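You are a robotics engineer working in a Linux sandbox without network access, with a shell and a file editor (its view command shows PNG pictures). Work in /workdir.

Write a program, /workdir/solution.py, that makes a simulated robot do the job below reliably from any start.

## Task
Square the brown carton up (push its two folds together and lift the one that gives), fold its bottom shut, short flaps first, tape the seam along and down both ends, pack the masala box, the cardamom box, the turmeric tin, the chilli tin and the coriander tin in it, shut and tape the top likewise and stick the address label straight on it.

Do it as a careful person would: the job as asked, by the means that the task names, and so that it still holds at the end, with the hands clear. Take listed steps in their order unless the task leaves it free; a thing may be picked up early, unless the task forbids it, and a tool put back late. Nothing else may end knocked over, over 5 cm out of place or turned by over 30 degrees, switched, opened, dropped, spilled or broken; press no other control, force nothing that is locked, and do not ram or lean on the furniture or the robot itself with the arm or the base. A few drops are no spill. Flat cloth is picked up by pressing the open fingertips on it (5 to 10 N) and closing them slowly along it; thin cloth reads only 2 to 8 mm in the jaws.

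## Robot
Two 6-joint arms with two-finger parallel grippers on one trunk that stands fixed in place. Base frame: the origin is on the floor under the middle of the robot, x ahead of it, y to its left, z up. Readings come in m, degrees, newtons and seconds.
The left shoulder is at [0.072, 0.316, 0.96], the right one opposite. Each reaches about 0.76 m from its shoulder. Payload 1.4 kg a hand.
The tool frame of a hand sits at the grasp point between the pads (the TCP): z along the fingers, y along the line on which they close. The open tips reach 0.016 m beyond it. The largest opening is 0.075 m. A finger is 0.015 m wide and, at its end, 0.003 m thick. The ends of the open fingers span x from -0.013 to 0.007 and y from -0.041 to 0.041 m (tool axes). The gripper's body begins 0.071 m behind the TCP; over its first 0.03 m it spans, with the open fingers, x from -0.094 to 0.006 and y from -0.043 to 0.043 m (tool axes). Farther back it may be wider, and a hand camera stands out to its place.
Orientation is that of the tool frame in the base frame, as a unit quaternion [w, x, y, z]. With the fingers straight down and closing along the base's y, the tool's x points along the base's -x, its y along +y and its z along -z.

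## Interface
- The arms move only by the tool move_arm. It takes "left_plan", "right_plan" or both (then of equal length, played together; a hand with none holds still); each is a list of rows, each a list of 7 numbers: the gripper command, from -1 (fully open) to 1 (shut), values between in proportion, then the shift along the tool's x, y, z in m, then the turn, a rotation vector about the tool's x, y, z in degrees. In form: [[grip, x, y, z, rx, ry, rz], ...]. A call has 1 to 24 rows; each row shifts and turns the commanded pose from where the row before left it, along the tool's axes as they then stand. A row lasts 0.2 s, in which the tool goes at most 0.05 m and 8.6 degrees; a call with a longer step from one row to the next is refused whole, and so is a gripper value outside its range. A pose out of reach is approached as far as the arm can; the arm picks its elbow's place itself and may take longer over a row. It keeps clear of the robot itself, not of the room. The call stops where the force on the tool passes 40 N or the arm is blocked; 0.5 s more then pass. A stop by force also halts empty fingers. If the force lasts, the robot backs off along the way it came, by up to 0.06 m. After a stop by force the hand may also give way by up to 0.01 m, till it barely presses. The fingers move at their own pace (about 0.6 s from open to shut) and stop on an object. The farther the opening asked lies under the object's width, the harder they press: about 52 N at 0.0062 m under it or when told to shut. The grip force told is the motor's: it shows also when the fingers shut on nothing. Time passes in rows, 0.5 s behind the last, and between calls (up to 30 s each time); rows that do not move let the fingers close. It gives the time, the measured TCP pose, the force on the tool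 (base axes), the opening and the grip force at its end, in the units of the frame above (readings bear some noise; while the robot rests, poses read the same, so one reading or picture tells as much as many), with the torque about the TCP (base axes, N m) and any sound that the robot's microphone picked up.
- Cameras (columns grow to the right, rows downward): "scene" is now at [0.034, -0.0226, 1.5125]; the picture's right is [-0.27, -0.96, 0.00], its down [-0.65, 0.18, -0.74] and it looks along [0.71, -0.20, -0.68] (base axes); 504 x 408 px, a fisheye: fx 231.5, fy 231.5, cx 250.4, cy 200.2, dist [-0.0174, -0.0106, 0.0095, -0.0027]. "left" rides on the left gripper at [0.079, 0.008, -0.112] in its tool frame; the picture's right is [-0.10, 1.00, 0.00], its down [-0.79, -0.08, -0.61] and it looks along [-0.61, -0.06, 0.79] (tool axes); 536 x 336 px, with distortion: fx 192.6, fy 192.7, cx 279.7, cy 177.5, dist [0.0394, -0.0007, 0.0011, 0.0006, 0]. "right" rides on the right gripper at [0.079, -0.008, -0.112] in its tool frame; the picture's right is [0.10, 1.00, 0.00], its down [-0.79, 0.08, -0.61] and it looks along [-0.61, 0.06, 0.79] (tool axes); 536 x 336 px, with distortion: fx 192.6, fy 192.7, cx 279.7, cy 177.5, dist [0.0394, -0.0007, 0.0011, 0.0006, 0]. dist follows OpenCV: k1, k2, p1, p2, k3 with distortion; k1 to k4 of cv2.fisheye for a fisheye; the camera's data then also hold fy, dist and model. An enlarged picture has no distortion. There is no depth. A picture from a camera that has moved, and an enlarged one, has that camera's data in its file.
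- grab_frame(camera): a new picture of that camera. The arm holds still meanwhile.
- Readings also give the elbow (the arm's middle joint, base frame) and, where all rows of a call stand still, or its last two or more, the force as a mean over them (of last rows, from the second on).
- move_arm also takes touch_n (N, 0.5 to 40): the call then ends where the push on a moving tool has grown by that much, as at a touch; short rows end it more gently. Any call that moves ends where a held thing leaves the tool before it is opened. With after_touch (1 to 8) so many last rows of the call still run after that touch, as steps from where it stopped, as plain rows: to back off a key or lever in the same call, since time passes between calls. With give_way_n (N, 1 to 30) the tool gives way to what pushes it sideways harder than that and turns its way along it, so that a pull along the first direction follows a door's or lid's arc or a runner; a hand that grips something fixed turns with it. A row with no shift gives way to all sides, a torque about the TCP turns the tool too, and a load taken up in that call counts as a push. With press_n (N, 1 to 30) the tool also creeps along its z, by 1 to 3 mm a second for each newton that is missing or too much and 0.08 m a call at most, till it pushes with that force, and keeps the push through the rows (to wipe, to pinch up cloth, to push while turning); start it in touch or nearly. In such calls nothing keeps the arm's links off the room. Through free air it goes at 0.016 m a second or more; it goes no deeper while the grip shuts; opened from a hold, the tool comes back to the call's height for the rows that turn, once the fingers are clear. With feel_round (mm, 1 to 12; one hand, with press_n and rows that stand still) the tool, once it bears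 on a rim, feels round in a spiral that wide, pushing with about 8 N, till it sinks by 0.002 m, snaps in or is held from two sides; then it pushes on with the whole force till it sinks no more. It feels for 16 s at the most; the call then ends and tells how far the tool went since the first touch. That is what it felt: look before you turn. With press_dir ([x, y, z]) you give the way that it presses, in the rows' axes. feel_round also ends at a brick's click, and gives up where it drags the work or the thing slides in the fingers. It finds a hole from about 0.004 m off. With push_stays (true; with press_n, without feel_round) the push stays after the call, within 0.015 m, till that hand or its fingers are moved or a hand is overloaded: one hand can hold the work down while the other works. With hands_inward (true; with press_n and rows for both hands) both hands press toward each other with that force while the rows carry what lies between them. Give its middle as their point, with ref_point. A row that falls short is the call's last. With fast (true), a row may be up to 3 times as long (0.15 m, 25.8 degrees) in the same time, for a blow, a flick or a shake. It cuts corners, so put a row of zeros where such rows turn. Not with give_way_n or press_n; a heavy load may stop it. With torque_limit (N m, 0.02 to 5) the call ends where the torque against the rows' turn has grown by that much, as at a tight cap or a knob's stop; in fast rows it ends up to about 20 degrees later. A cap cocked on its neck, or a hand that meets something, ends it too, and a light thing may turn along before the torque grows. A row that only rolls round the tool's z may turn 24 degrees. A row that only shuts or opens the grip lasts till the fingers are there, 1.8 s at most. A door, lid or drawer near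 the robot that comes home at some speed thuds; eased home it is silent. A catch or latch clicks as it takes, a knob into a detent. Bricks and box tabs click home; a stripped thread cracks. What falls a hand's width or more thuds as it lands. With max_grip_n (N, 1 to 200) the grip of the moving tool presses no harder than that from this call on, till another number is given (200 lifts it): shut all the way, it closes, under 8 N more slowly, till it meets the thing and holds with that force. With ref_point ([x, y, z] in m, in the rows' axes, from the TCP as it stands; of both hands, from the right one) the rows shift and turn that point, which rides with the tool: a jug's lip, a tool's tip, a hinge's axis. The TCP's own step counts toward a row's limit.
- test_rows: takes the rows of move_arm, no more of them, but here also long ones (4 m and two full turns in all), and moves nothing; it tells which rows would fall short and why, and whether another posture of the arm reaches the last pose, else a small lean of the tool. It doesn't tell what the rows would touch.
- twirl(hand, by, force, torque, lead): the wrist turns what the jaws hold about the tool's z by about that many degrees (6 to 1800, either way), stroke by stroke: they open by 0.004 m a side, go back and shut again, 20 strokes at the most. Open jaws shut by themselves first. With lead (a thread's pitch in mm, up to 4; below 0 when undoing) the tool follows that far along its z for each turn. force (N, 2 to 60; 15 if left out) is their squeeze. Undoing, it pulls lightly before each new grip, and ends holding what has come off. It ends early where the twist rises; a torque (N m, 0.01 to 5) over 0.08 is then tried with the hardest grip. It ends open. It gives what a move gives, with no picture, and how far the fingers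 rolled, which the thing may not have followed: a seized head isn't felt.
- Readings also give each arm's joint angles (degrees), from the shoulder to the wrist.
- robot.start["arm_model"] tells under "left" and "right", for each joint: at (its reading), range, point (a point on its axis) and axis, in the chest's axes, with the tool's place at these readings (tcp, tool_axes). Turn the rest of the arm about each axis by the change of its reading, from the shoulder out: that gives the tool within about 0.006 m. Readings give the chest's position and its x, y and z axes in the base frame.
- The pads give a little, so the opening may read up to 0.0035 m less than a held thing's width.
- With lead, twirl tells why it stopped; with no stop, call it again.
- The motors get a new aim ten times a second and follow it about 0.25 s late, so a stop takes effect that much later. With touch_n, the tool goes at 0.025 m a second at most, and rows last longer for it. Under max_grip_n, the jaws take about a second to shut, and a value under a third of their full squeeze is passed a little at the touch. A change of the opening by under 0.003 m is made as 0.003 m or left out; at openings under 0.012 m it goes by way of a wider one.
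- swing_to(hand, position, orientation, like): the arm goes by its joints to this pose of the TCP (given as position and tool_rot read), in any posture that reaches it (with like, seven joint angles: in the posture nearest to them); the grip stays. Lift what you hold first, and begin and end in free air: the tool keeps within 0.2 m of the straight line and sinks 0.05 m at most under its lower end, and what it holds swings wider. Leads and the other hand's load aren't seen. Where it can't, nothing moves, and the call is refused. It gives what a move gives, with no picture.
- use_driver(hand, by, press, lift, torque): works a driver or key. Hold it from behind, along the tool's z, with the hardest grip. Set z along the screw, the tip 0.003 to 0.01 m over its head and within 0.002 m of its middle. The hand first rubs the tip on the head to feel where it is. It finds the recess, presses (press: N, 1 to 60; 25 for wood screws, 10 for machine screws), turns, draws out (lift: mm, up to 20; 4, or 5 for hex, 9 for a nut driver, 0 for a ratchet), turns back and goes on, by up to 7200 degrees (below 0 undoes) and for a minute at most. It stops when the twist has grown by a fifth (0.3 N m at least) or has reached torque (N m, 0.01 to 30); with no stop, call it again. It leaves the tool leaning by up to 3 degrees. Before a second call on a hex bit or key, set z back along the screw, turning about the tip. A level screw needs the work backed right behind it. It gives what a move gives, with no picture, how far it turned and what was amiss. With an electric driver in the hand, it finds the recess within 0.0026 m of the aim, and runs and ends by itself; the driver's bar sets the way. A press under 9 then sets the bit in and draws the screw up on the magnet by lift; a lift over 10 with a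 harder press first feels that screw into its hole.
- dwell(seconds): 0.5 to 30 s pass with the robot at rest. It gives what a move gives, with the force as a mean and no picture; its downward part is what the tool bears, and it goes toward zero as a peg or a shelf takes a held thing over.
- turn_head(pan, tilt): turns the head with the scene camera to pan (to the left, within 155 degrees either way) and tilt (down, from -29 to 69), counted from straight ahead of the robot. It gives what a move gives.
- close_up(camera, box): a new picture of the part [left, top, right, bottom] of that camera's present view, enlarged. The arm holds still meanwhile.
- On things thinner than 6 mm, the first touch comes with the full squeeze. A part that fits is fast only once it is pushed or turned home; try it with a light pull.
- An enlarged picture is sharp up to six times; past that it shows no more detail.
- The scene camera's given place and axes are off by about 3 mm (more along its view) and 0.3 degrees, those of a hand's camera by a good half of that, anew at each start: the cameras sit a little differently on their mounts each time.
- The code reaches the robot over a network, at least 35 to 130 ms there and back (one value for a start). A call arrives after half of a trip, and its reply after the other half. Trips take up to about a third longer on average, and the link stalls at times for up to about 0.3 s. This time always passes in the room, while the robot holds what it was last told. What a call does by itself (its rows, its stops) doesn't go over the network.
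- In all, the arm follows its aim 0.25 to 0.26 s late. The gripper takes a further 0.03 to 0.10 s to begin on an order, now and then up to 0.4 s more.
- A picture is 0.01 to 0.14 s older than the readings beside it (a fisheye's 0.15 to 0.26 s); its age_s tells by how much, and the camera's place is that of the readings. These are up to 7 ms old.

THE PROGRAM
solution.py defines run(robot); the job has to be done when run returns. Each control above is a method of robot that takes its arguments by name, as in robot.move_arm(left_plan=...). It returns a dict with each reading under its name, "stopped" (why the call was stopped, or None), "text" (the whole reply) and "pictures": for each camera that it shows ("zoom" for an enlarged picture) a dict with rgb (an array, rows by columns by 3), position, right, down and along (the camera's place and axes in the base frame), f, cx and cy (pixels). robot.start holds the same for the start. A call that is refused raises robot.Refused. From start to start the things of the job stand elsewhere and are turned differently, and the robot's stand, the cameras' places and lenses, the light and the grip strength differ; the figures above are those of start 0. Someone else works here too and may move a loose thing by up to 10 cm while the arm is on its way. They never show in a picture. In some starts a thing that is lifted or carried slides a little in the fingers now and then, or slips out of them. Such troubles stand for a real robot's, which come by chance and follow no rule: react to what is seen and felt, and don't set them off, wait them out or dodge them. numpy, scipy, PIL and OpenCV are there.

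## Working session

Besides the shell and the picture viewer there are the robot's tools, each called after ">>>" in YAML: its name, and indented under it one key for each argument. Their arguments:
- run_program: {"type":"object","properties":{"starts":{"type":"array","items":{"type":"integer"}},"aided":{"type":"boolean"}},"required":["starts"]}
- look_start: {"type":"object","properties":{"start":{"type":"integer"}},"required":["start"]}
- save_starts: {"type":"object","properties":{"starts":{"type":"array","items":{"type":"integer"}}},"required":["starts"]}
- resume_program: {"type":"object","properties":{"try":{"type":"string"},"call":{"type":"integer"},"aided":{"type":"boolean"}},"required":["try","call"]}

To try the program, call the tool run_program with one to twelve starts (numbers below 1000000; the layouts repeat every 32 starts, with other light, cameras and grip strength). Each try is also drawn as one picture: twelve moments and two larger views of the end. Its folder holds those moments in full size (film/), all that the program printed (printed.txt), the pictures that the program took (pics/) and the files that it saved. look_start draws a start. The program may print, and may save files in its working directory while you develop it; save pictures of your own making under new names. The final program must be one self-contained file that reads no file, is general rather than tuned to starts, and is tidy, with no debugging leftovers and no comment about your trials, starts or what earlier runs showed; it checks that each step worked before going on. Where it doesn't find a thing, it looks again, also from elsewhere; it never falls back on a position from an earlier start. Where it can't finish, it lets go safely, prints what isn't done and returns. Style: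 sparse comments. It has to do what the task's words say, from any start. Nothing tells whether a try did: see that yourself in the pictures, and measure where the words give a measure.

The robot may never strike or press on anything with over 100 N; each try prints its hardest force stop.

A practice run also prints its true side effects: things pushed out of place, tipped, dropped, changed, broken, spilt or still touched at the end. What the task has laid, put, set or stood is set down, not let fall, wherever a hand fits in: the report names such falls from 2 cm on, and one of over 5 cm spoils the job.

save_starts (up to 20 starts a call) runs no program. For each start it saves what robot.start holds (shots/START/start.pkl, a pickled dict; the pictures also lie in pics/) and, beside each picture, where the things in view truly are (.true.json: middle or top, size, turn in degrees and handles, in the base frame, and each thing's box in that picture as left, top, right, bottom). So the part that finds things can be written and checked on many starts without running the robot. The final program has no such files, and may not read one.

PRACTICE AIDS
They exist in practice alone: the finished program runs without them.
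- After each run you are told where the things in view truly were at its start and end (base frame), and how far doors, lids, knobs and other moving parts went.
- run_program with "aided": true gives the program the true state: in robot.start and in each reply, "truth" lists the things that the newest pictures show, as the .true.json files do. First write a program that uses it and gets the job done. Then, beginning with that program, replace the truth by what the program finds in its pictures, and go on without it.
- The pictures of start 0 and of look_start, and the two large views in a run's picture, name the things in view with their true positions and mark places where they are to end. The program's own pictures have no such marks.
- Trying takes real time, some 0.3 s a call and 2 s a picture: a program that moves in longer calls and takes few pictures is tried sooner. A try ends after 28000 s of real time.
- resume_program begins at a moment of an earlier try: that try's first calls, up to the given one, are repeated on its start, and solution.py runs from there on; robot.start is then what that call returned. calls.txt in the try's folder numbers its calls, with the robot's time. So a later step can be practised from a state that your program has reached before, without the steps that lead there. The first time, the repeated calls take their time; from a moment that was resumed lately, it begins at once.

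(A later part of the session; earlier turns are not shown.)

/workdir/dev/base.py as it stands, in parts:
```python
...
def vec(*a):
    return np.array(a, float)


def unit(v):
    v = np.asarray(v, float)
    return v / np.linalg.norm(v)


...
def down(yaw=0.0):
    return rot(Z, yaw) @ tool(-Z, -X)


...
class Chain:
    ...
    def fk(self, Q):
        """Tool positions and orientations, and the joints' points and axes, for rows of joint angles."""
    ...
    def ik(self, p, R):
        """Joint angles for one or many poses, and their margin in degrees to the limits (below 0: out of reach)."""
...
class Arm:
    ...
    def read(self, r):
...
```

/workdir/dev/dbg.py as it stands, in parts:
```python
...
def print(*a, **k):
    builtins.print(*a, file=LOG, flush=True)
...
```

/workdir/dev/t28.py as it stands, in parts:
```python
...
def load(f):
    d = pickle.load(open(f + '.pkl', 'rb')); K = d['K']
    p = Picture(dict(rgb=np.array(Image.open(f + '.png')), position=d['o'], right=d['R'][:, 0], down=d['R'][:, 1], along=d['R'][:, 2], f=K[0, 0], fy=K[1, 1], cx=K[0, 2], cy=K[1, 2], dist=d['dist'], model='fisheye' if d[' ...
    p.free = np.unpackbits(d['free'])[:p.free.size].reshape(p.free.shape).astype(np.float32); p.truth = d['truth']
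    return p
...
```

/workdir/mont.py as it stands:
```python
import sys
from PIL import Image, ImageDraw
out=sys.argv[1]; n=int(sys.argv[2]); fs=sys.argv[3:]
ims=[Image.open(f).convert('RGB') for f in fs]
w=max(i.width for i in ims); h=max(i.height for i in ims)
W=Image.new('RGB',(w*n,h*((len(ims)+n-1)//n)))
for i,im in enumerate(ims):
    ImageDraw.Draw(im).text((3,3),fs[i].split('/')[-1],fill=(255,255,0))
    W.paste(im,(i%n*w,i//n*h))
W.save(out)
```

```bash
cd /workdir/dev; cat > t74.py <<'EOF'
import pickle, sys
exec(open('base.py').read())
np.set_printoptions(precision=2, suppress=True, linewidth=200)
def gravity(ch, Q):
    p, R, P, A = ch.fk(Q)
    # rough masses: hand 0.7 at -0.12 z, wrist 0.4, forearm .., upper
    pts = [(p + R @ vec(-0.03, 0, -0.12), 0.75, 6), (P[:, 4], 0.4, 4), (P[:, 3], 0.5, 3), ((P[:, 3] + P[:, 2]) / 2, 0.5, 3), (P[:, 2], 0.6, 2), ((P[:, 2] + P[:, 1]) / 2, 0.6, 2)]
    tau = np.zeros((len(Q), 6))
    for at, m, n in pts:
        for j in range(n):
            tau[:, j] += np.cross(A[:, j], at - P[:, j])[:, 2] * -9.81 * m
    return tau
for s in (113, 111, 114, 110, 106):
    model, chest, out = pickle.load(open(f'/workdir/runs/129_start{s}/cal.pkl', 'rb'))
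    ch = Chain(model['left'], np.array(chest), 1)
    out = [o for o in out if o[5]]
    if s in (110, 106): out = out[:22]
    Q = np.array([o[0] for o in out]); P = np.array([o[1] for o in out]); R = np.array([o[2] for o in out])
    C = np.array([o[5]['centre'] for o in out]); tilt = np.array([o[5].get('tilt', 0) for o in out])
    p0, Rf, _, _ = ch.fk(Q)
    tau = gravity(ch, Q)
    for kind in ('off', 'off+flex', 'off+play', 'all'):
        def res(x):
            dq = np.radians(x[3:9] + ('flex' in kind or kind == 'all') * x[9:15] * tau + ('play' in kind or kind == 'all') * x[15:21] * np.tanh(tau / 0.05))
            p, Rr, _, _ = ch.fk(Q + dq)
            up = Rr @ Rot.from_rotvec(vec(x[21], x[22], 0), degrees=True).as_matrix() @ -Z
            return np.r_[(1000 * (p - p0 + P + Rr @ x[:3] / 1000 - C)).ravel(), (np.degrees(np.arccos(up[:, 2])) - tilt) * 1.0, 0.1 * x[3:21]]
        f = least_squares(res, np.zeros(23), loss='soft_l1')
        r = f.fun[:3 * len(Q)]; rt = f.fun[3 * len(Q):4 * len(Q)]
        print(s, kind, 'rms %.2f %.2f' % (r.std(), np.median(np.abs(rt))), f.x[:3], 'dq', f.x[3:9], 'flex', f.x[9:15], 'play', f.x[15:21])
EOF
python3 t74.py
```

```text
113 off rms 3.01 0.27 [-1.27  1.45 13.98] dq [ 0.31  1.11 -1.23  2.34  1.58  0.  ] flex [-0.  0.  0. -0.  0.  0.] play [0. 0. 0. 0. 0. 0.]
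113 off+flex rms 2.72 0.30 [-0.42  1.53 13.52] dq [ 0.3   1.73 -2.5   1.33  1.55  0.01] flex [-0.   -0.09  0.23  1.3   0.51  7.05] play [ 0. -0.  0.  0. -0.  0.]
113 off+play rms 2.94 0.27 [-0.69  1.48 14.28] dq [ 0.3   0.51 -0.58  1.21  1.53 -0.  ] flex [ 0. -0. -0. -0. -0.  0.] play [-0.    0.45 -0.58  1.13  0.22  0.41]
113 all rms 2.68 0.31 [-0.49  1.5  13.93] dq [ 0.32  0.72 -1.08  1.08  1.53  0.  ] flex [ 0.   -0.07  0.2   1.56 -2.38  4.05] play [-0.    0.68 -1.08  0.02  0.69  0.25]
111 off rms 1.17 0.30 [-2.31 -1.47 11.09] dq [ 1.05 -0.56  0.89 -1.17  2.55  0.  ] flex [-0. -0. -0. -0. -0. -0.] play [0. 0. 0. 0. 0. 0.]
111 off+flex rms 1.08 0.22 [-2.54 -1.53 11.42] dq [ 1.07 -1.02  0.96 -1.01  2.6   0.  ] flex [-0.    0.05  0.   -0.11  0.68 -4.8 ] play [ 0. -0. -0. -0. -0.  0.]
111 off+play rms 1.16 0.27 [-2.48 -1.43 11.  ] dq [ 1.05 -3.15  0.45 -1.07  2.53  0.  ] flex [ 0.  0.  0. -0.  0.  0.] play [-0.    2.62  0.45 -0.08  0.04 -0.68]
111 all rms 1.08 0.22 [-2.55 -1.52 11.31] dq [ 1.07 -2.69  0.46 -1.01  2.6   0.  ] flex [-0.    0.05  0.   -0.21  1.15 -3.11] play [-0.    1.73  0.46  0.09 -0.11 -0.18]
114 off rms 0.89 0.23 [ 2.45  0.53 10.12] dq [-0.2  -0.23  0.5  -0.49 -0.94 -0.  ] flex [ 0.  0. -0. -0.  0.  0.] play [0. 0. 0. 0. 0. 0.]
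114 off+flex rms 0.80 0.30 [ 2.69  0.45 10.87] dq [-0.18 -0.73  0.39 -0.62 -0.89 -0.  ] flex [0.   0.04 0.04 0.32 1.87 2.18] play [ 0. -0. -0.  0. -0. -0.]
114 off+play rms 0.85 0.23 [ 2.61  0.49 10.34] dq [-0.21 -0.24  0.26 -0.65 -0.96  0.  ] flex [-0.  0.  0.  0. -0. -0.] play [ 0.   -0.07  0.26  0.19  0.17  0.11]
114 all rms 0.79 0.27 [ 2.7   0.45 10.79] dq [-0.18 -0.38  0.18 -0.65 -0.89  0.  ] flex [-0.    0.03  0.04  0.22  2.11 -0.97] play [-0.   -0.3   0.18  0.11 -0.07  0.34]
110 off rms 4.73 0.26 [-3.83 -1.11 18.87] dq [-0.54  2.23 -2.78  5.2   0.59 -0.  ] flex [-0.  0. -0. -0.  0.  0.] play [-0.  0.  0.  0.  0.  0.]
110 off+flex rms 4.57 0.43 [-1.32 -1.58 19.93] dq [-0.6   2.68 -3.2   3.43  0.64 -0.  ] flex [ 0.   -0.1   0.06  2.41  1.56 -3.34] play [-0.  0. -0.  0.  0.  0.]
110 off+play rms 4.74 0.30 [-4.01 -0.84 19.1 ] dq [-0.53  1.07 -1.29  4.66  0.59 -0.  ] flex [ 0. -0.  0.  0.  0.  0.] play [-0.    1.06 -1.29  0.5   0.12 -2.46]
110 all rms 4.48 0.58 [-2.24 -1.   20.27] dq [-0.47  1.1  -1.06  3.13  0.49  0.  ] flex [-0.   -0.07 -0.07  3.16 -4.39  2.51] play [-0.    1.1  -1.07 -0.35  1.42 -3.87]
106 off rms 1.43 0.22 [-2.94  1.16 15.23] dq [ 0.48  0.26 -0.22  0.51  1.1   0.  ] flex [-0.  0.  0. -0. -0. -0.] play [-0.  0.  0.  0. -0.  0.]
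106 off+flex rms 1.33 0.27 [-2.74  0.69 15.28] dq [ 0.41  0.44 -1.05  0.31  1.01 -0.  ] flex [-0.   -0.04  0.18  0.3   1.06 -3.99] play [ 0. -0.  0. -0.  0.  0.]
106 off+play rms 1.40 0.25 [-2.9   1.16 15.4 ] dq [ 0.46  0.09 -0.06  0.23  1.07 -0.  ] flex [ 0. -0. -0.  0. -0.  0.] play [-0.    0.09 -0.06  0.24  0.18 -0.64]
106 all rms 1.32 0.28 [-2.78  0.65 15.29] dq [ 0.41  0.2  -0.52  0.33  1.02  0.  ] flex [-0.   -0.03  0.18  0.45  0.73 -1.15] play [-0.    0.2  -0.52 -0.15  0.09 -0.6 ]
```

```bash
cd /workdir/dev; cat > t74.py <<'EOF'
import pickle, sys
exec(open('base.py').read())
np.set_printoptions(precision=2, suppress=True, linewidth=200)
def fk7(model, chest, Q):
    at = np.radians(model['at']); pts = np.array(model['point']) + chest; ax = np.array([unit(a) for a in model['axis']])
    R, t = np.tile(np.eye(3), (len(Q), 1, 1)), np.zeros((len(Q), 3))
    for i in range(7):
        P = R @ pts[i] + t
        R = R @ Rot.from_rotvec((Q[:, i] - at[i])[:, None] * ax[i]).as_matrix()
        t = P - R @ pts[i]
    return R @ (np.array(model['tcp']) + chest) + t, R @ Rot.from_matrix(np.array(model['tool_axes']).T).as_matrix()
for s in (113, 111, 114, 110, 106):
    model, chest, out = pickle.load(open(f'/workdir/runs/129_start{s}/cal.pkl', 'rb'))
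    if s == 113: print(model['left'])
    out = [o for o in out if o[5]]
    if s in (110, 106): out = out[:22]
    Q = np.insert(np.array([o[0] for o in out]), 2, 0, axis=1); P = np.array([o[1] for o in out]); R = np.array([o[2] for o in out])
    C = np.array([o[5]['centre'] for o in out]); tilt = np.array([o[5].get('tilt', 0) for o in out])
    p0, _ = fk7(model['left'], chest, Q)
    for kind in ('j3', 'base', 'basetilt'):
        def res(x):
            dq = np.radians(x[3:10] * (1, 1, kind == 'j3', 1, 1, 1, 1))
            p, Rr = fk7(model['left'], chest, Q + dq)
            p = p - p0 + P
            if 'base' in kind:
                B = Rot.from_rotvec(vec(x[10], x[11], 0), degrees=True).as_matrix(); o = vec(0.06, 0.3, 0.9)
                p, Rr = (p - o) @ B.T + o + x[12:15] / 1000 * (kind == 'base'), B @ Rr
            up = Rr @ Rot.from_rotvec(vec(x[15], x[16], 0), degrees=True).as_matrix() @ -Z
            e = np.einsum('nij,ni->nj', R, 1000 * (p + Rr @ x[:3] / 1000 - C))
            return np.r_[e.ravel(), (np.degrees(np.arccos(up[:, 2])) - tilt) * 1.0, 0.1 * x[3:15]]
        f = least_squares(res, np.zeros(17), loss='soft_l1')
        r = f.fun[:3 * len(Q)].reshape(-1, 3); rt = f.fun[3 * len(Q):4 * len(Q)]
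        print(s, kind, 'rms', r.std(0), '%.2f' % np.median(np.abs(rt)), f.x[:3], 'dq', f.x[3:10], 'base', f.x[10:15])
EOF
python3 t74.py
```

```text
{'at': [15.44, 12.46, 0.0, 96.24, 70.96, 90.56, 14.9], 'range': [[-148.0, 173.0], [-88.0, 118.0], [0.0, 0.0], [2.0, 175.0], [-88.0, 88.0], [2.0, 178.0], [-118.0, 118.0]], 'point': [[0.06, 0.3, -0.0409], [0.0793, 0.2947, 0.0], [0.0793, 0.2947, 0.0], [0.1342, 0.2795, 0.2578], [0.3764, 0.2126, 0.2361], [0.4149, 0.202, 0.1623], [0.3771, 0.2128, 0.1268]], 'axis': [[0.0, 0.0, -1.0], [0.2662, 0.9639, 0.0], [0.0, 0.0, 0.0], [0.2662, 0.9639, 0.0], [0.2662, 0.9639, 0.0], [0.9639, -0.2662, 0.006], [-0.0084, -0.0078, 0.9999]], 'slides': [False, False, False, False, False, False, False], 'tcp': [0.3342, 0.2142, -0.0046], 'tool_axes': [[-0.9999, 0.0094, -0.0083], [0.0093, 0.9999, 0.0079], [0.0084, 0.0078, -0.9999]]}<string>:22: RuntimeWarning: invalid value encountered in divide
Traceback (most recent call last):
  File "/workdir/dev/t74.py", line 31, in <module>
    f = least_squares(res, np.zeros(17), loss='soft_l1')
ValueError: Residuals are not finite in the initial point.
```

```bash
cd /workdir/dev; sed -i 's/ax = np.array(\[unit(a) for a in model\[.axis.\]\])/ax = np.array([unit(a) if np.any(a) else unit(pts[3] - pts[2]) for a in model["axis"]])/; s/if s == 113: print.*//' t74.py; python3 t74.py
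```

```text
113 j3 rms [3.38 2.9  2.52] 0.26 [-1.94  1.27 13.52] dq [ 0.49  1.08  0.12 -1.11  2.35  1.59 -0.01] base [-0.  0.  0. -0. -0.]
113 base rms [0.62 0.67 0.7 ] 0.26 [-0.83  1.91  8.57] dq [ 0.54  0.49 -0.    0.5   2.19  1.43  0.  ] base [ 0.01 -0.79 11.57 -2.88 -2.47]
113 basetilt rms [2.48 2.83 1.79] 0.59 [-1.66  1.71 12.17] dq [ 0.39 -2.32  0.   -0.6   2.18  1.42  0.  ] base [ 1.25  2.73  0.   -0.   -0.  ]
111 j3 rms [1.28 1.1  1.18] 0.29 [-2.25 -1.52 10.96] dq [ 0.9  -0.5  -0.22  0.8  -1.1   2.64 -0.  ] base [ 0.  0. -0.  0.  0.]
111 base rms [0.5  0.58 0.65] 0.24 [-2.39 -1.57 11.96] dq [ 0.76  0.9   0.    0.42 -1.14  2.65 -0.  ] base [-0.09 -1.05 -2.3  -1.55  0.55]
111 basetilt rms [0.81 0.84 0.88] 0.28 [-2.36 -1.71 11.61] dq [ 1.01  1.29 -0.    0.54 -1.08  2.6   0.  ] base [-0.23 -1.59 -0.   -0.   -0.  ]
114 j3 rms [0.76 0.98 0.89] 0.22 [ 2.43  0.53 10.13] dq [-0.31 -0.23 -0.14  0.5  -0.49 -0.89 -0.  ] base [-0. -0.  0. -0. -0.]
114 base rms [0.61 0.65 0.7 ] 0.22 [ 2.34  0.28 10.75] dq [-0.14  0.25  0.    0.1  -0.33 -0.95  0.  ] base [ 0.11 -0.45 -1.06  1.32 -1.13]
114 basetilt rms [0.67 0.82 0.77] 0.25 [ 2.41  0.38 10.38] dq [-0.23  0.62 -0.    0.36 -0.47 -0.9   0.  ] base [-0.02 -0.78 -0.    0.   -0.  ]
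110 j3 rms [5.72 4.99 2.79] 0.34 [-3.71 -0.76 19.32] dq [ 0.13  1.92  0.82 -2.58  5.29  0.4   0.  ] base [ 0. -0. -0.  0. -0.]
110 base rms [0.83 0.53 0.68] 0.17 [-0.48 -1.87 10.8 ] dq [ 0.49  0.89  0.   -0.01  4.88  0.52  0.  ] base [-0.16 -0.96 19.93  2.24 -4.92]
110 basetilt rms [4.45 4.77 2.78] 0.76 [-3.63 -0.66 17.32] dq [-0.33 -2.39  0.   -1.76  5.05  0.73 -0.  ] base [ 1.13  3.67 -0.    0.   -0.  ]
106 j3 rms [1.34 1.63 1.31] 0.22 [-2.96  1.06 15.23] dq [ 0.62  0.29  0.18 -0.23  0.53  1.08 -0.  ] base [-0.  0. -0. -0. -0.]
106 base rms [0.88 0.52 0.66] 0.18 [-2.49  1.41 13.1 ] dq [ 0.11  1.32 -0.    0.12  0.43  0.97 -0.  ] base [-0.1  -1.52  3.57 -3.27 -2.31]
106 basetilt rms [1.27 1.47 0.93] 0.25 [-3.17  0.84 15.22] dq [ 0.41  0.54  0.   -0.28  0.58  1.14 -0.  ] base [ 0.34 -0.34 -0.    0.   -0.  ]
```

```bash
cd /workdir/dev; cat > t74.py <<'EOF'
import pickle, sys
exec(open('base.py').read())
np.set_printoptions(precision=2, suppress=True, linewidth=200)
def gravity(ch, Q):
    p, R, P, A = ch.fk(Q)
    pts = [(p + R @ vec(-0.03, 0, -0.12), 0.75, 6), (P[:, 4], 0.4, 4), (P[:, 3], 0.5, 3), ((P[:, 3] + P[:, 2]) / 2, 0.5, 3), (P[:, 2], 0.6, 2), ((P[:, 2] + P[:, 1]) / 2, 0.6, 2)]
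    tau = np.zeros((len(Q), 6))
    for at, m, n in pts:
        for j in range(n):
            tau[:, j] += np.cross(A[:, j], at - P[:, j])[:, 2] * -9.81 * m
    return tau
for s in (113, 111, 114, 110, 106):
    model, chest, out = pickle.load(open(f'/workdir/runs/129_start{s}/cal.pkl', 'rb'))
    ch = Chain(model['left'], np.array(chest), 1)
    out = [o for o in out if o[5]]
    if s in (110, 106): out = out[:22]
    Q = np.array([o[0] for o in out]); P = np.array([o[1] for o in out]); R = np.array([o[2] for o in out])
    C = np.array([o[5]['centre'] for o in out]); tilt = np.array([o[5].get('tilt', 0) for o in out]); yaw = np.array([o[5]['yaw'] for o in out])
    p0 = ch.fk(Q)[0]; tau = gravity(ch, Q)
    for kind in ('shift', 'shift tilt', 'shift flex'):
        def true(x, Q):
            p, Rr, _, _ = ch.fk(Q + np.radians(x[3:9] + ('flex' in kind) * gravity(ch, Q) * (0, x[17], x[18], 0, 0, 0)))
            B = Rot.from_rotvec(vec(x[10], x[11], 0) * ('tilt' in kind), degrees=True).as_matrix(); o = vec(0.06, 0.3, 0.9)
            return (p - o) @ B.T + o + x[12:15] / 1000, B @ Rr
        def res(x):
            p, Rr = true(x, Q); p = p - p0 + P
            up = Rr @ Rot.from_rotvec(vec(x[15], x[16], 0), degrees=True).as_matrix() @ -Z
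            e = np.einsum('nij,ni->nj', R, 1000 * (p + Rr @ (x[:3] * (1, 0, 1)) / 1000 - C))
            return np.r_[e.ravel(), (np.degrees(np.arccos(up[:, 2])) - tilt) * 1.0, 0.1 * x[3:15]]
        f = least_squares(res, np.zeros(19), loss='soft_l1')
        r = f.fun[:3 * len(Q)].reshape(-1, 3); rt = f.fun[3 * len(Q):4 * len(Q)]
        print(s, kind, 'rms', r.std(0), '%.2f' % np.median(np.abs(rt)), 'dq', f.x[3:9], 'tilt', f.x[10:12], 'shift', f.x[12:15], 'flex', f.x[17:], 'g', f.x[15:17])
        if kind == 'shift tilt':
            ps = np.array([(0.3, 0.3, 0.8), (0.45, 0.3, 0.8), (0.4, 0.0, 0.8), (0.35, 0.55, 0.8), (0.35, 0.3, 0.95)])
            q = ch.ik(ps, np.tile(down(), (len(ps), 1, 1)))[0]
            print('     errors', *(1000 * (true(f.x, q)[0] - ch.fk(q)[0])).round())
EOF
python3 t74.py; python3 /workdir/mont.py /tmp/m.png 2 /workdir/start0/pics/000_left.png /workdir/start0/pics/000_right.png
```

```text
113 shift rms [0.73 0.88 0.78] 0.26 dq [ 0.56 -0.27  0.57  2.16  1.46 -2.66] tilt [-0. -0.] shift [11.   -2.9  -2.13] flex [0. 0.] g [0.16 1.87]
113 shift tilt rms [0.62 0.67 0.7 ] 0.26 dq [ 0.54  0.49  0.5   2.19  1.43 -2.52] tilt [ 0.01 -0.79] shift [11.57 -2.88 -2.47] flex [0. 0.] g [0.31 1.99]
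     errors [-1.  1. -0.] [-1. -0.  0.] [ 2.  7. -2.] [ 2. -8. -1.] [-1.  1. -1.]
113 shift flex rms [0.66 0.88 0.75] 0.27 dq [ 0.55 -0.37  0.22  2.14  1.48 -2.65] tilt [0. 0.] shift [11.01 -3.01 -2.19] flex [0.01 0.08] g [0.17 1.87]
111 shift rms [0.72 0.84 0.74] 0.26 dq [ 0.8  -0.1   0.45 -1.15  2.67  1.97] tilt [0. 0.] shift [-3.25 -1.43  1.  ] flex [0. 0.] g [ 1.44 -2.17]
111 shift tilt rms [0.5  0.58 0.65] 0.24 dq [ 0.76  0.9   0.42 -1.14  2.65  2.15] tilt [-0.09 -1.05] shift [-2.3  -1.55  0.56] flex [0. 0.] g [ 1.57 -1.96]
     errors [-1.  1. -0.] [-1. -1. -0.] [ 0. -2. -3.] [-2. -1. -1.] [-0.  1. -1.]
111 shift flex rms [0.7  0.81 0.72] 0.27 dq [ 0.79 -0.23  0.17 -1.17  2.7   2.04] tilt [-0. -0.] shift [-3.22 -1.54  0.86] flex [0.01 0.07] g [ 1.46 -2.15]
114 shift rms [0.66 0.82 0.8 ] 0.23 dq [-0.12 -0.13  0.13 -0.35 -0.95 -0.52] tilt [-0. -0.] shift [-1.39  1.23 -0.99] flex [0. 0.] g [-1.34 -0.04]
114 shift tilt rms [0.61 0.65 0.7 ] 0.22 dq [-0.14  0.26  0.1  -0.33 -0.95 -0.34] tilt [ 0.11 -0.45] shift [-1.06  1.32 -1.13] flex [0. 0.] g [-1.22  0.01]
     errors [-0. -0. -1.] [-0. -0. -0.] [-1.  0. -1.] [ 1.  0. -1.] [-1. -1. -1.]
114 shift flex rms [0.63 0.81 0.77] 0.23 dq [-0.13 -0.28 -0.11 -0.35 -0.93 -0.49] tilt [0. 0.] shift [-1.33  1.11 -1.24] flex [0.01 0.06] g [-1.32 -0.03]
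110 shift rms [0.86 0.76 0.72] 0.27 dq [ 0.5  -0.15  0.06  4.88  0.5   2.37] tilt [0. 0.] shift [19.12  2.42 -5.05] flex [0. 0.] g [ 0.36 -4.65]
110 shift tilt rms [0.83 0.53 0.68] 0.17 dq [ 0.49  0.89 -0.01  4.88  0.52  2.46] tilt [-0.16 -0.96] shift [19.93  2.24 -4.92] flex [0. 0.] g [ 0.48 -4.43]
     errors [-1. -0.  0.] [-1. -2.  0.] [ 2. 13. -2.] [  5. -15.  -2.] [-1. -0.  0.]
110 shift flex rms [0.76 0.75 0.72] 0.27 dq [ 0.51 -0.16 -0.45  4.82  0.52  2.67] tilt [0. 0.] shift [19.16  2.45 -4.89] flex [-0.    0.12] g [ 0.41 -4.66]
106 shift rms [1.02 1.13 0.92] 0.31 dq [ 0.17 -0.28  0.26  0.38  1.   -2.28] tilt [ 0. -0.] shift [ 2.37 -3.21 -2.38] flex [0. 0.] g [-0.1  -0.97]
106 shift tilt rms [0.88 0.52 0.66] 0.18 dq [ 0.11  1.32  0.12  0.43  0.97 -1.94] tilt [-0.1  -1.52] shift [ 3.57 -3.27 -2.31] flex [0. 0.] g [ 0.18 -0.66]
     errors [-0.  0. -1.] [ 0.  0. -1.] [ 3.  3. -3.] [ 0. -4. -3.] [-0.  1. -1.]
106 shift flex rms [0.97 1.13 0.93] 0.28 dq [ 0.17 -0.2  -0.07  0.33  1.   -2.11] tilt [-0. -0.] shift [ 2.33 -3.13 -2.  ] flex [-0.01  0.08] g [-0.08 -1.  ]
```

View /tmp/m.png

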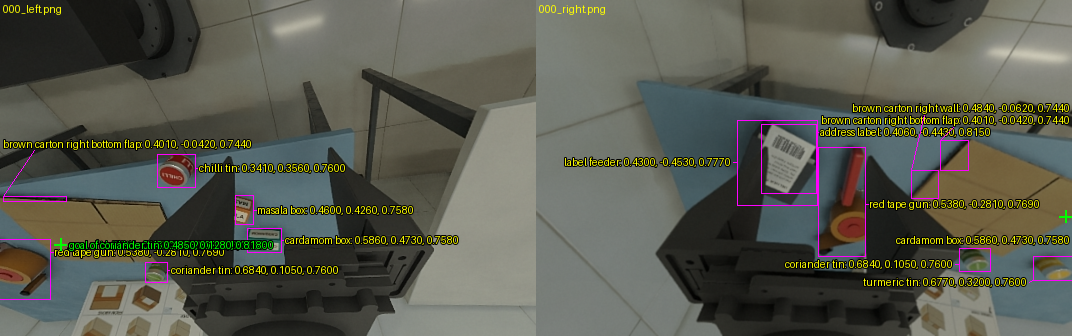

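```bash
cd /workdir/dev; sed -n 1,250p see.py
```

```text
LENGTH, WIDTH, HEIGHT, FLAP = 0.22, 0.15, 0.101, 0.076
BLUE = vec(86, 103, 117)
PACKET, TIN = vec(0.085, 0.048, 0.036), vec(0.054, 0.054, 0.041)
GOODS = {'masala box': (PACKET, 13, 29, 0.47), 'cardamom box': (PACKET, 155, 192, 0.37), 'turmeric tin': (TIN, 39, 56, 0.56),
         'chilli tin': (TIN, -14, 12, 0.48), 'coriander tin': (TIN, 66, 125, 0.3)}
LABEL = vec(0.114, 0.076, 0.0)
LABEL_Z = TABLE + 0.075
CORNERS = np.array([[i, j, k] for i in (-0.5, 0.5) for j in (-0.5, 0.5) for k in (-0.5, 0.5)])
RING = np.array([[np.cos(a) / 2, np.sin(a) / 2, k] for a in np.linspace(0, 2 * np.pi, 20, endpoint=False) for k in (-0.5, 0.5)])


def placed(parts, pose, z=TABLE):
    """Point sets of a thing's convex parts, taken from its own frame to the pose x, y, yaw."""
    return [p @ yawed(pose[2]).T + (pose[0], pose[1], z) for p in parts]


def summit(worth, guesses, steps, rounds=5, keep=1):
    """Climbs from the best few guesses, in steps that are halved each round."""
    moves = np.diag(steps)[np.array(steps) > 0]
    moves = [*moves, *(0.7 * (a + s * b) for i, a in enumerate(moves[:4]) for b in moves[:i] for s in (-1, 1))]

    def climb(best, x, size):
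        for _ in range(12):
            before = best
            for d in (s * size * m for m in moves for s in (-1, 1)):
                if (g := worth(x + d)) > best:
                    best, x = g, x + d
            if best == before:
                break
        return best, x

    found = [(worth(g), g) for g in np.array(guesses, float)]
    for k in range(rounds):
        found = [climb(*f, 0.5 ** k) for f in sorted(found, key=lambda f: -f[0])[:max(keep // 4 ** k, 1)]]
    return found[0][1]


class Picture(View):
    """A view whose colours are balanced on the table's blue."""

    def __init__(self, pic, blue=None, mount=np.zeros(6)):
        super().__init__(pic)
        self.o, self.R = self.o + mount[:3], Rot.from_rotvec(mount[3:]).as_matrix() @ self.R
        self.blue = self.table_colour() if blue is None else blue
        rgb = (cv2.GaussianBlur(self.rgb, (0, 0), 0.7) * (BLUE / self.blue)).astype(np.float32)
        self.hue, self.sat, self.val = cv2.split(cv2.cvtColor(rgb / 255, cv2.COLOR_RGB2HSV))
        r, g, b = cv2.split(np.log(rgb + 4))
        self.warm = r - b
        tint = np.log(BLUE + 4)
        off = np.hypot(r - b - tint[0] + tint[2], 1.5 * (g - b - tint[1] + tint[2]))
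        self.table = (np.clip(1.9 - off / 0.11, 0, 1) * (self.val > 0.14)).astype(np.float32)
        self.free = np.ones(self.val.shape, np.float32)

    def cover(self, centres, radii):
        """Leaves out of all fits what these balls hide."""
        for c, r in zip(centres, radii):
            if (c - self.o) @ self.R[:, 2] > 0.02:
                rim = self.project(c + 2 * r * (RING[::2] * (1, 1, 0)) @ tool(c - self.o, self.R[:, 1]).T)
                cv2.fillConvexPoly(self.free, np.clip(rim, -5000, 5000).astype(np.int32), 0)

    def ignore(self, other, mask):
        """Leaves out of all fits what the mask marks in another picture from the same place."""
        h, w = self.free.shape
        uv = other.project(self.o + self.rays(np.stack(np.meshgrid(np.arange(0, w, 3), np.arange(0, h, 3)), -1) + 1))
        self.free *= 1 - cv2.resize(cv2.remap(mask.astype(np.float32), uv.astype(np.float32), None, cv2.INTER_LINEAR), (w, h))
        return self

    def table_colour(self):
        h, w = self.rgb.shape[:2]
        u = self.project([(x, y, TABLE) for x in np.arange(0.33, 0.86, 0.01) for y in np.arange(-0.58, 0.62, 0.01)
                          if (vec(x, y, TABLE) - self.o) @ self.R[:, 2] > 0.05]).astype(int)
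        u = u[(u >= 0).all(1) & (u < (w, h)).all(1)]
        seen = cv2.blur(self.rgb, (3, 3))[u[:, 1], u[:, 0]] + 1.0
        seen = seen[seen[:, 1] > 0.7 * np.median(seen[:, 1])]
        cold = seen[:, 2] / seen[:, 0]
        return np.median(seen[cold > 0.9 * np.percentile(cold, 80)], 0)

    def coloured(self, low, high, sat):
        return ((self.hue - low) % 360 < high - low) & (self.sat > sat) & (self.val > 0.13)

    def card(self):
        """Speaks for cardboard (1) or for bare table (-1) at each pixel."""
        return (np.clip(self.warm / 0.12 - 1, 0, 1) * self.coloured(18, 65, 0.1) - self.table).astype(np.float32)

    def paint(self, image, part, value):
        cv2.fillConvexPoly(image, cv2.convexHull(np.clip(self.project(part) * 16, -1e5, 1e5).astype(np.int32)), value, shift=4)

    def mask(self, parts):
        mask = np.zeros(self.rgb.shape[:2], np.uint8)
        for part in parts:
            self.paint(mask, part, 1)
        return mask

    def total(self, score, parts):
        mask = self.mask(parts)
        return cv2.mean(score, mask)[0] * cv2.countNonZero(mask)

    def share(self, score, parts):
        return cv2.mean(score.astype(np.float32), self.mask(parts) & (self.free > 0))[0]

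    def fit(self, score, shape, *search):
        """The parameters whose outline takes in the most score."""
        score = score.astype(np.float32) * self.free
        return summit(lambda x: self.total(score, shape(x)), *search)

    def blobs(self, mask, z, join=5):
        """Area in square metres and place of each patch of the mask, if it lies level at height z; the largest first."""
        grown = cv2.dilate(mask.astype(np.uint8), np.ones((join, join), np.uint8))
        count, index = cv2.connectedComponents(grown)
        found = []
        for k in np.flatnonzero(np.bincount(index[mask], minlength=count) > 12):
            uv = np.argwhere((index == k) & mask)[:, ::-1]
            p = self.on_plane(uv.mean(0), z)
            if self.rays(uv.mean(0))[2] < 0:
                d = p - self.o
                found.append((len(uv) * (d @ self.R[:, 2]) ** 3 / self.K[0, 0] ** 2 / -d[2], p))
        return sorted(found, key=lambda k: -k[0])


PLATE = (0.156, -0.0745, 0.412, -0.409, 0.89)


def find_mount(pic):
    """The head camera's error in place and turn, from the edges of the robot's own base plate."""
    front, back, left, right, z = PLATE
    marks = [((x, y, z), d) for x, d in ((front, X), (back, -X)) for y in np.linspace(-0.39, 0.39, 36) if x > 0 or abs(y) > 0.12]
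    marks += [((x, y, z), d) for y, d in ((left, Y), (right, -Y)) for x in np.linspace(-0.066, 0.148, 28)]
    at, out = (np.array(m) for m in zip(*(m for m in marks if pic.free[tuple(pic.project(m[0]).astype(int)[::-1])])))
    k = np.arange(-0.022, 0.0221, 0.0005)
    uv = pic.project(at[:, None] + k[:, None] * out[:, None]).astype(np.float32)
    line = cv2.remap(pic.rgb.astype(np.float32).sum(2), uv, None, cv2.INTER_LINEAR)
    rise = np.clip(line[:, 12:] - line[:, :-12], 0.01, None) ** 4
    rays = at + out * (rise @ k[6:-6] / rise.sum(1))[:, None] - pic.o

    def misses(m):
        d, o = Rot.from_rotvec(m[3:]).apply(rays), pic.o + m[:3]
        off = ((o + d * (z - o[2]) / d[:, 2:] - at) * out).sum(1) / 0.0008
        return np.r_[np.sign(off) * np.sqrt(np.log1p(off ** 2)), m / (0.003, 0.003, 0.004, 0.004, 0.004, 0.004)]

    return least_squares(misses, np.zeros(6), x_scale=0.003).x


def find_table(pic):
    """The table's front edge, its right and left ends, and the foot of the card that stands on it."""
    xs, ys = np.arange(0.1, 1.2, 0.004), np.arange(-1.0, 1.0, 0.004)
    uv = pic.project(np.stack([*np.meshgrid(xs, ys, indexing='ij'), np.full((len(xs), len(ys)), TABLE)], -1))
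    top = cv2.remap((pic.table * (pic.val > 0.25)).astype(np.float32), uv.astype(np.float32), None, cv2.INTER_LINEAR) > 0.5
    index = cv2.connectedComponents(cv2.morphologyEx(top.astype(np.uint8), cv2.MORPH_OPEN, np.ones((3, 3), np.uint8)))[1]
    top = index == np.bincount(index[index > 0]).argmax()
    front, back = xs[top.sum(1) > 70][[0, -1]]
    right, left = ys[top.sum(0) > 50][[0, -1]]
    seen_to = (top * xs[:, None]).max(0)
    hidden = (seen_to < back - 0.08) & (ys > right + 0.1) & (ys < left - 0.1)
    if hidden.sum() < 20:
        return front + 0.005, right, left, (back, 0.0, 0.01)
    foot = np.percentile(seen_to[hidden], 40)
    return front + 0.005, right, left, (foot, *ys[hidden & (seen_to < foot + 0.045)][[0, -1]])


def goods_shape(name, pose, base=TABLE):
    size = GOODS[name][0]
    return placed([(RING if size is TIN else CORNERS) * size], pose, base + size[2] / 2)


def goods_colour(pic, name):
    """Where its colour shows, where that cannot be shaded cardboard, and what speaks for or against it at each pixel."""
    own = pic.coloured(*GOODS[name][1:])
    sure = own & ~(pic.coloured(24, 39, 0) & (pic.sat < 0.66))
    return own, sure, np.where(own, 1.3 + 0.7 * sure, 0.7 * (pic.val > 0.3) - 1.4 * pic.table - 1.2 * pic.coloured(29, 48, 0.3) * (pic.sat < 0.62))


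def find_goods(pic, name, where):
    """Pose of a packet or tin that stands on the table at a place that where accepts."""
    (own, _, score), packet = goods_colour(pic, name), GOODS[name][0] is PACKET
    found = []
    for area, p in [k for k in pic.blobs(own, TABLE + 0.025, 9) if 0.0002 < k[0] < 0.009 and where(k[1])][:4]:
        guesses = [(*p[:2], a) for a in (range(0, 180, 15) if packet else [0])]
        pose = pic.fit(score, lambda x: goods_shape(name, x), guesses, (0.008, 0.008, 10 * packet))
        found.append((pic.share(score, goods_shape(name, pose)), pose))
    fits, pose = max(found, key=lambda k: k[0], default=(0, None))
    return pose if fits > 0.45 else None


def find_goods_near(pic, name, pose, base=TABLE):
    """How far it is from where it should be, across the line of sight, and how far it is turned."""
    score = goods_colour(pic, name)[2]
    across = tool(lifted(pose, base + 0.02) - pic.o, pic.R[:, 0])[:, :2]

    def shape(x):
        return [goods_shape(name, pose + (0, 0, x[2]), base)[0] + across @ x[:2]]

    x = pic.fit(score, shape, [(a, b, 0) for a in (-0.015, 0, 0.015) for b in (-0.015, 0, 0.015)], (0.006, 0.006, 6 * (GOODS[name][0] is PACKET)), 4)
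    if DEBUG: print(name, x.round(3), round(pic.share(score, shape(x)), 2))  #D
    return (across @ x[:2], x[2]) if pic.share(score, shape(x)) > 0.45 else None


def find_held(pic, name, near, base):
    score = goods_colour(pic, name)[2]
    guesses = [near + (x, y, 0) for x in (-0.012, 0, 0.012) for y in (-0.012, 0, 0.012)]
    pose = pic.fit(score, lambda x: goods_shape(name, x, base), guesses, (0.005, 0.005, 0), 3)
    return pose if pic.share(score, goods_shape(name, pose, base)) > 0.45 else None


def find_packed(pic, name, box, rim):
    """Pose of a thing in the open carton, of which only a part may show."""
    (_, sure, score), packet = goods_colour(pic, name), GOODS[name][0] is PACKET
    mouth = pic.mask(placed([CORNERS * (LENGTH - 0.006, WIDTH - 0.006, 0)], box, rim))
    blobs = [p for area, p in pic.blobs(sure & (mouth > 0), TABLE + 0.04, 3) if area > 0.0003]
    if blobs:
        guesses = [(*(p[:2] + (x, y)), box[2] + a) for p in blobs[:3] for x in (-0.02, 0) for y in (-0.015, 0.015) for a in (0, 45, 90, 135)[:1 + 3 * packet]]
        return pic.fit(np.minimum(score, 2 * sure + 0.3) * mouth, lambda x: goods_shape(name, x, TABLE + 0.007), guesses, (0.008, 0.008, 8 * packet), 4, 2)


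DEBUG = False  #D
HUB = RING * (0.071, 0.071, 0.002) + (0.037, 0.0085, 0.056)
ROLL = RING * (0.11, 0.11, 0.048) + (0.037, 0.0085, 0.029)
HANDLE = CORNERS * (0.124, 0.022, 0.021) + (-0.0897, -0.0178, 0.029)
STRIP = np.array([(x, y, z) for x, y in ((0.079, 0.0439), (0.1517, -0.0428), (0.1545, -0.0505), (0.151, -0.059)) for z in (0.005, 0.053)])
CHEEK = np.array([(-0.04, 0.01, 0), (-0.04, -0.033, 0), (0.15, -0.06, 0), (0.15, -0.044, 0), (0.045, 0.018, 0)])
GUN_RED, GUN_HULL = [HUB, HANDLE], np.vstack([HUB, ROLL, HANDLE, STRIP, CHEEK])


def gun_frame(pose):
    """Origin and axes of the gun at x, y, yaw and, unless it lies flat, pitch, roll and height over the table."""
    x, y, yaw, pitch, roll, h = (*pose, 0, 0, 0)[:6]
    (s, c), (v, u) = sincos(pitch), sincos(roll)
    G = yawed(yaw) @ np.array([[c, s * v, s * u], [0, u, -v], [-s, c * v, c * u]])
    return vec(x - 0.029 * G[0, 2], y - 0.029 * G[1, 2], TABLE + max(h, 0) - (GUN_HULL @ G[2]).min()), G


def find_gun(pic, where, guesses=None):
    red, roll = pic.coloured(-14, 14, 0.5), pic.coloured(20, 48, 0.58)
    score = red - 0.5 * pic.table - 0.5 * roll
    guesses = guesses or [(*(p - yawed(a) @ part.mean(0))[:2], a) for area, p in pic.blobs(red, TABLE + 0.05)[:4] if area > 0.001 and where(p)
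                          for part in GUN_RED for a in range(0, 360, 8)]
    if guesses:
        pose = pic.fit(score, lambda x: placed(GUN_RED, x), guesses, (0.008, 0.008, 4))
        if pic.share(score, placed(GUN_RED, pose)) > 0.4:
            return pose


def find_fallen_gun(pic, guesses=None):
    """Pose of the gun however it lies or leans."""
    red, amber = gun_red(pic), pic.coloured(20, 46, 0.55)
    grey = (pic.sat < 0.18) & (pic.val > 0.15)
    scores = np.array([3.0 * red - 1.5, 1.8 * amber - 0.4 - red - 0.7 * pic.table, grey - 0.7 - red], np.float32) * pic.free

    def painted(x):
```

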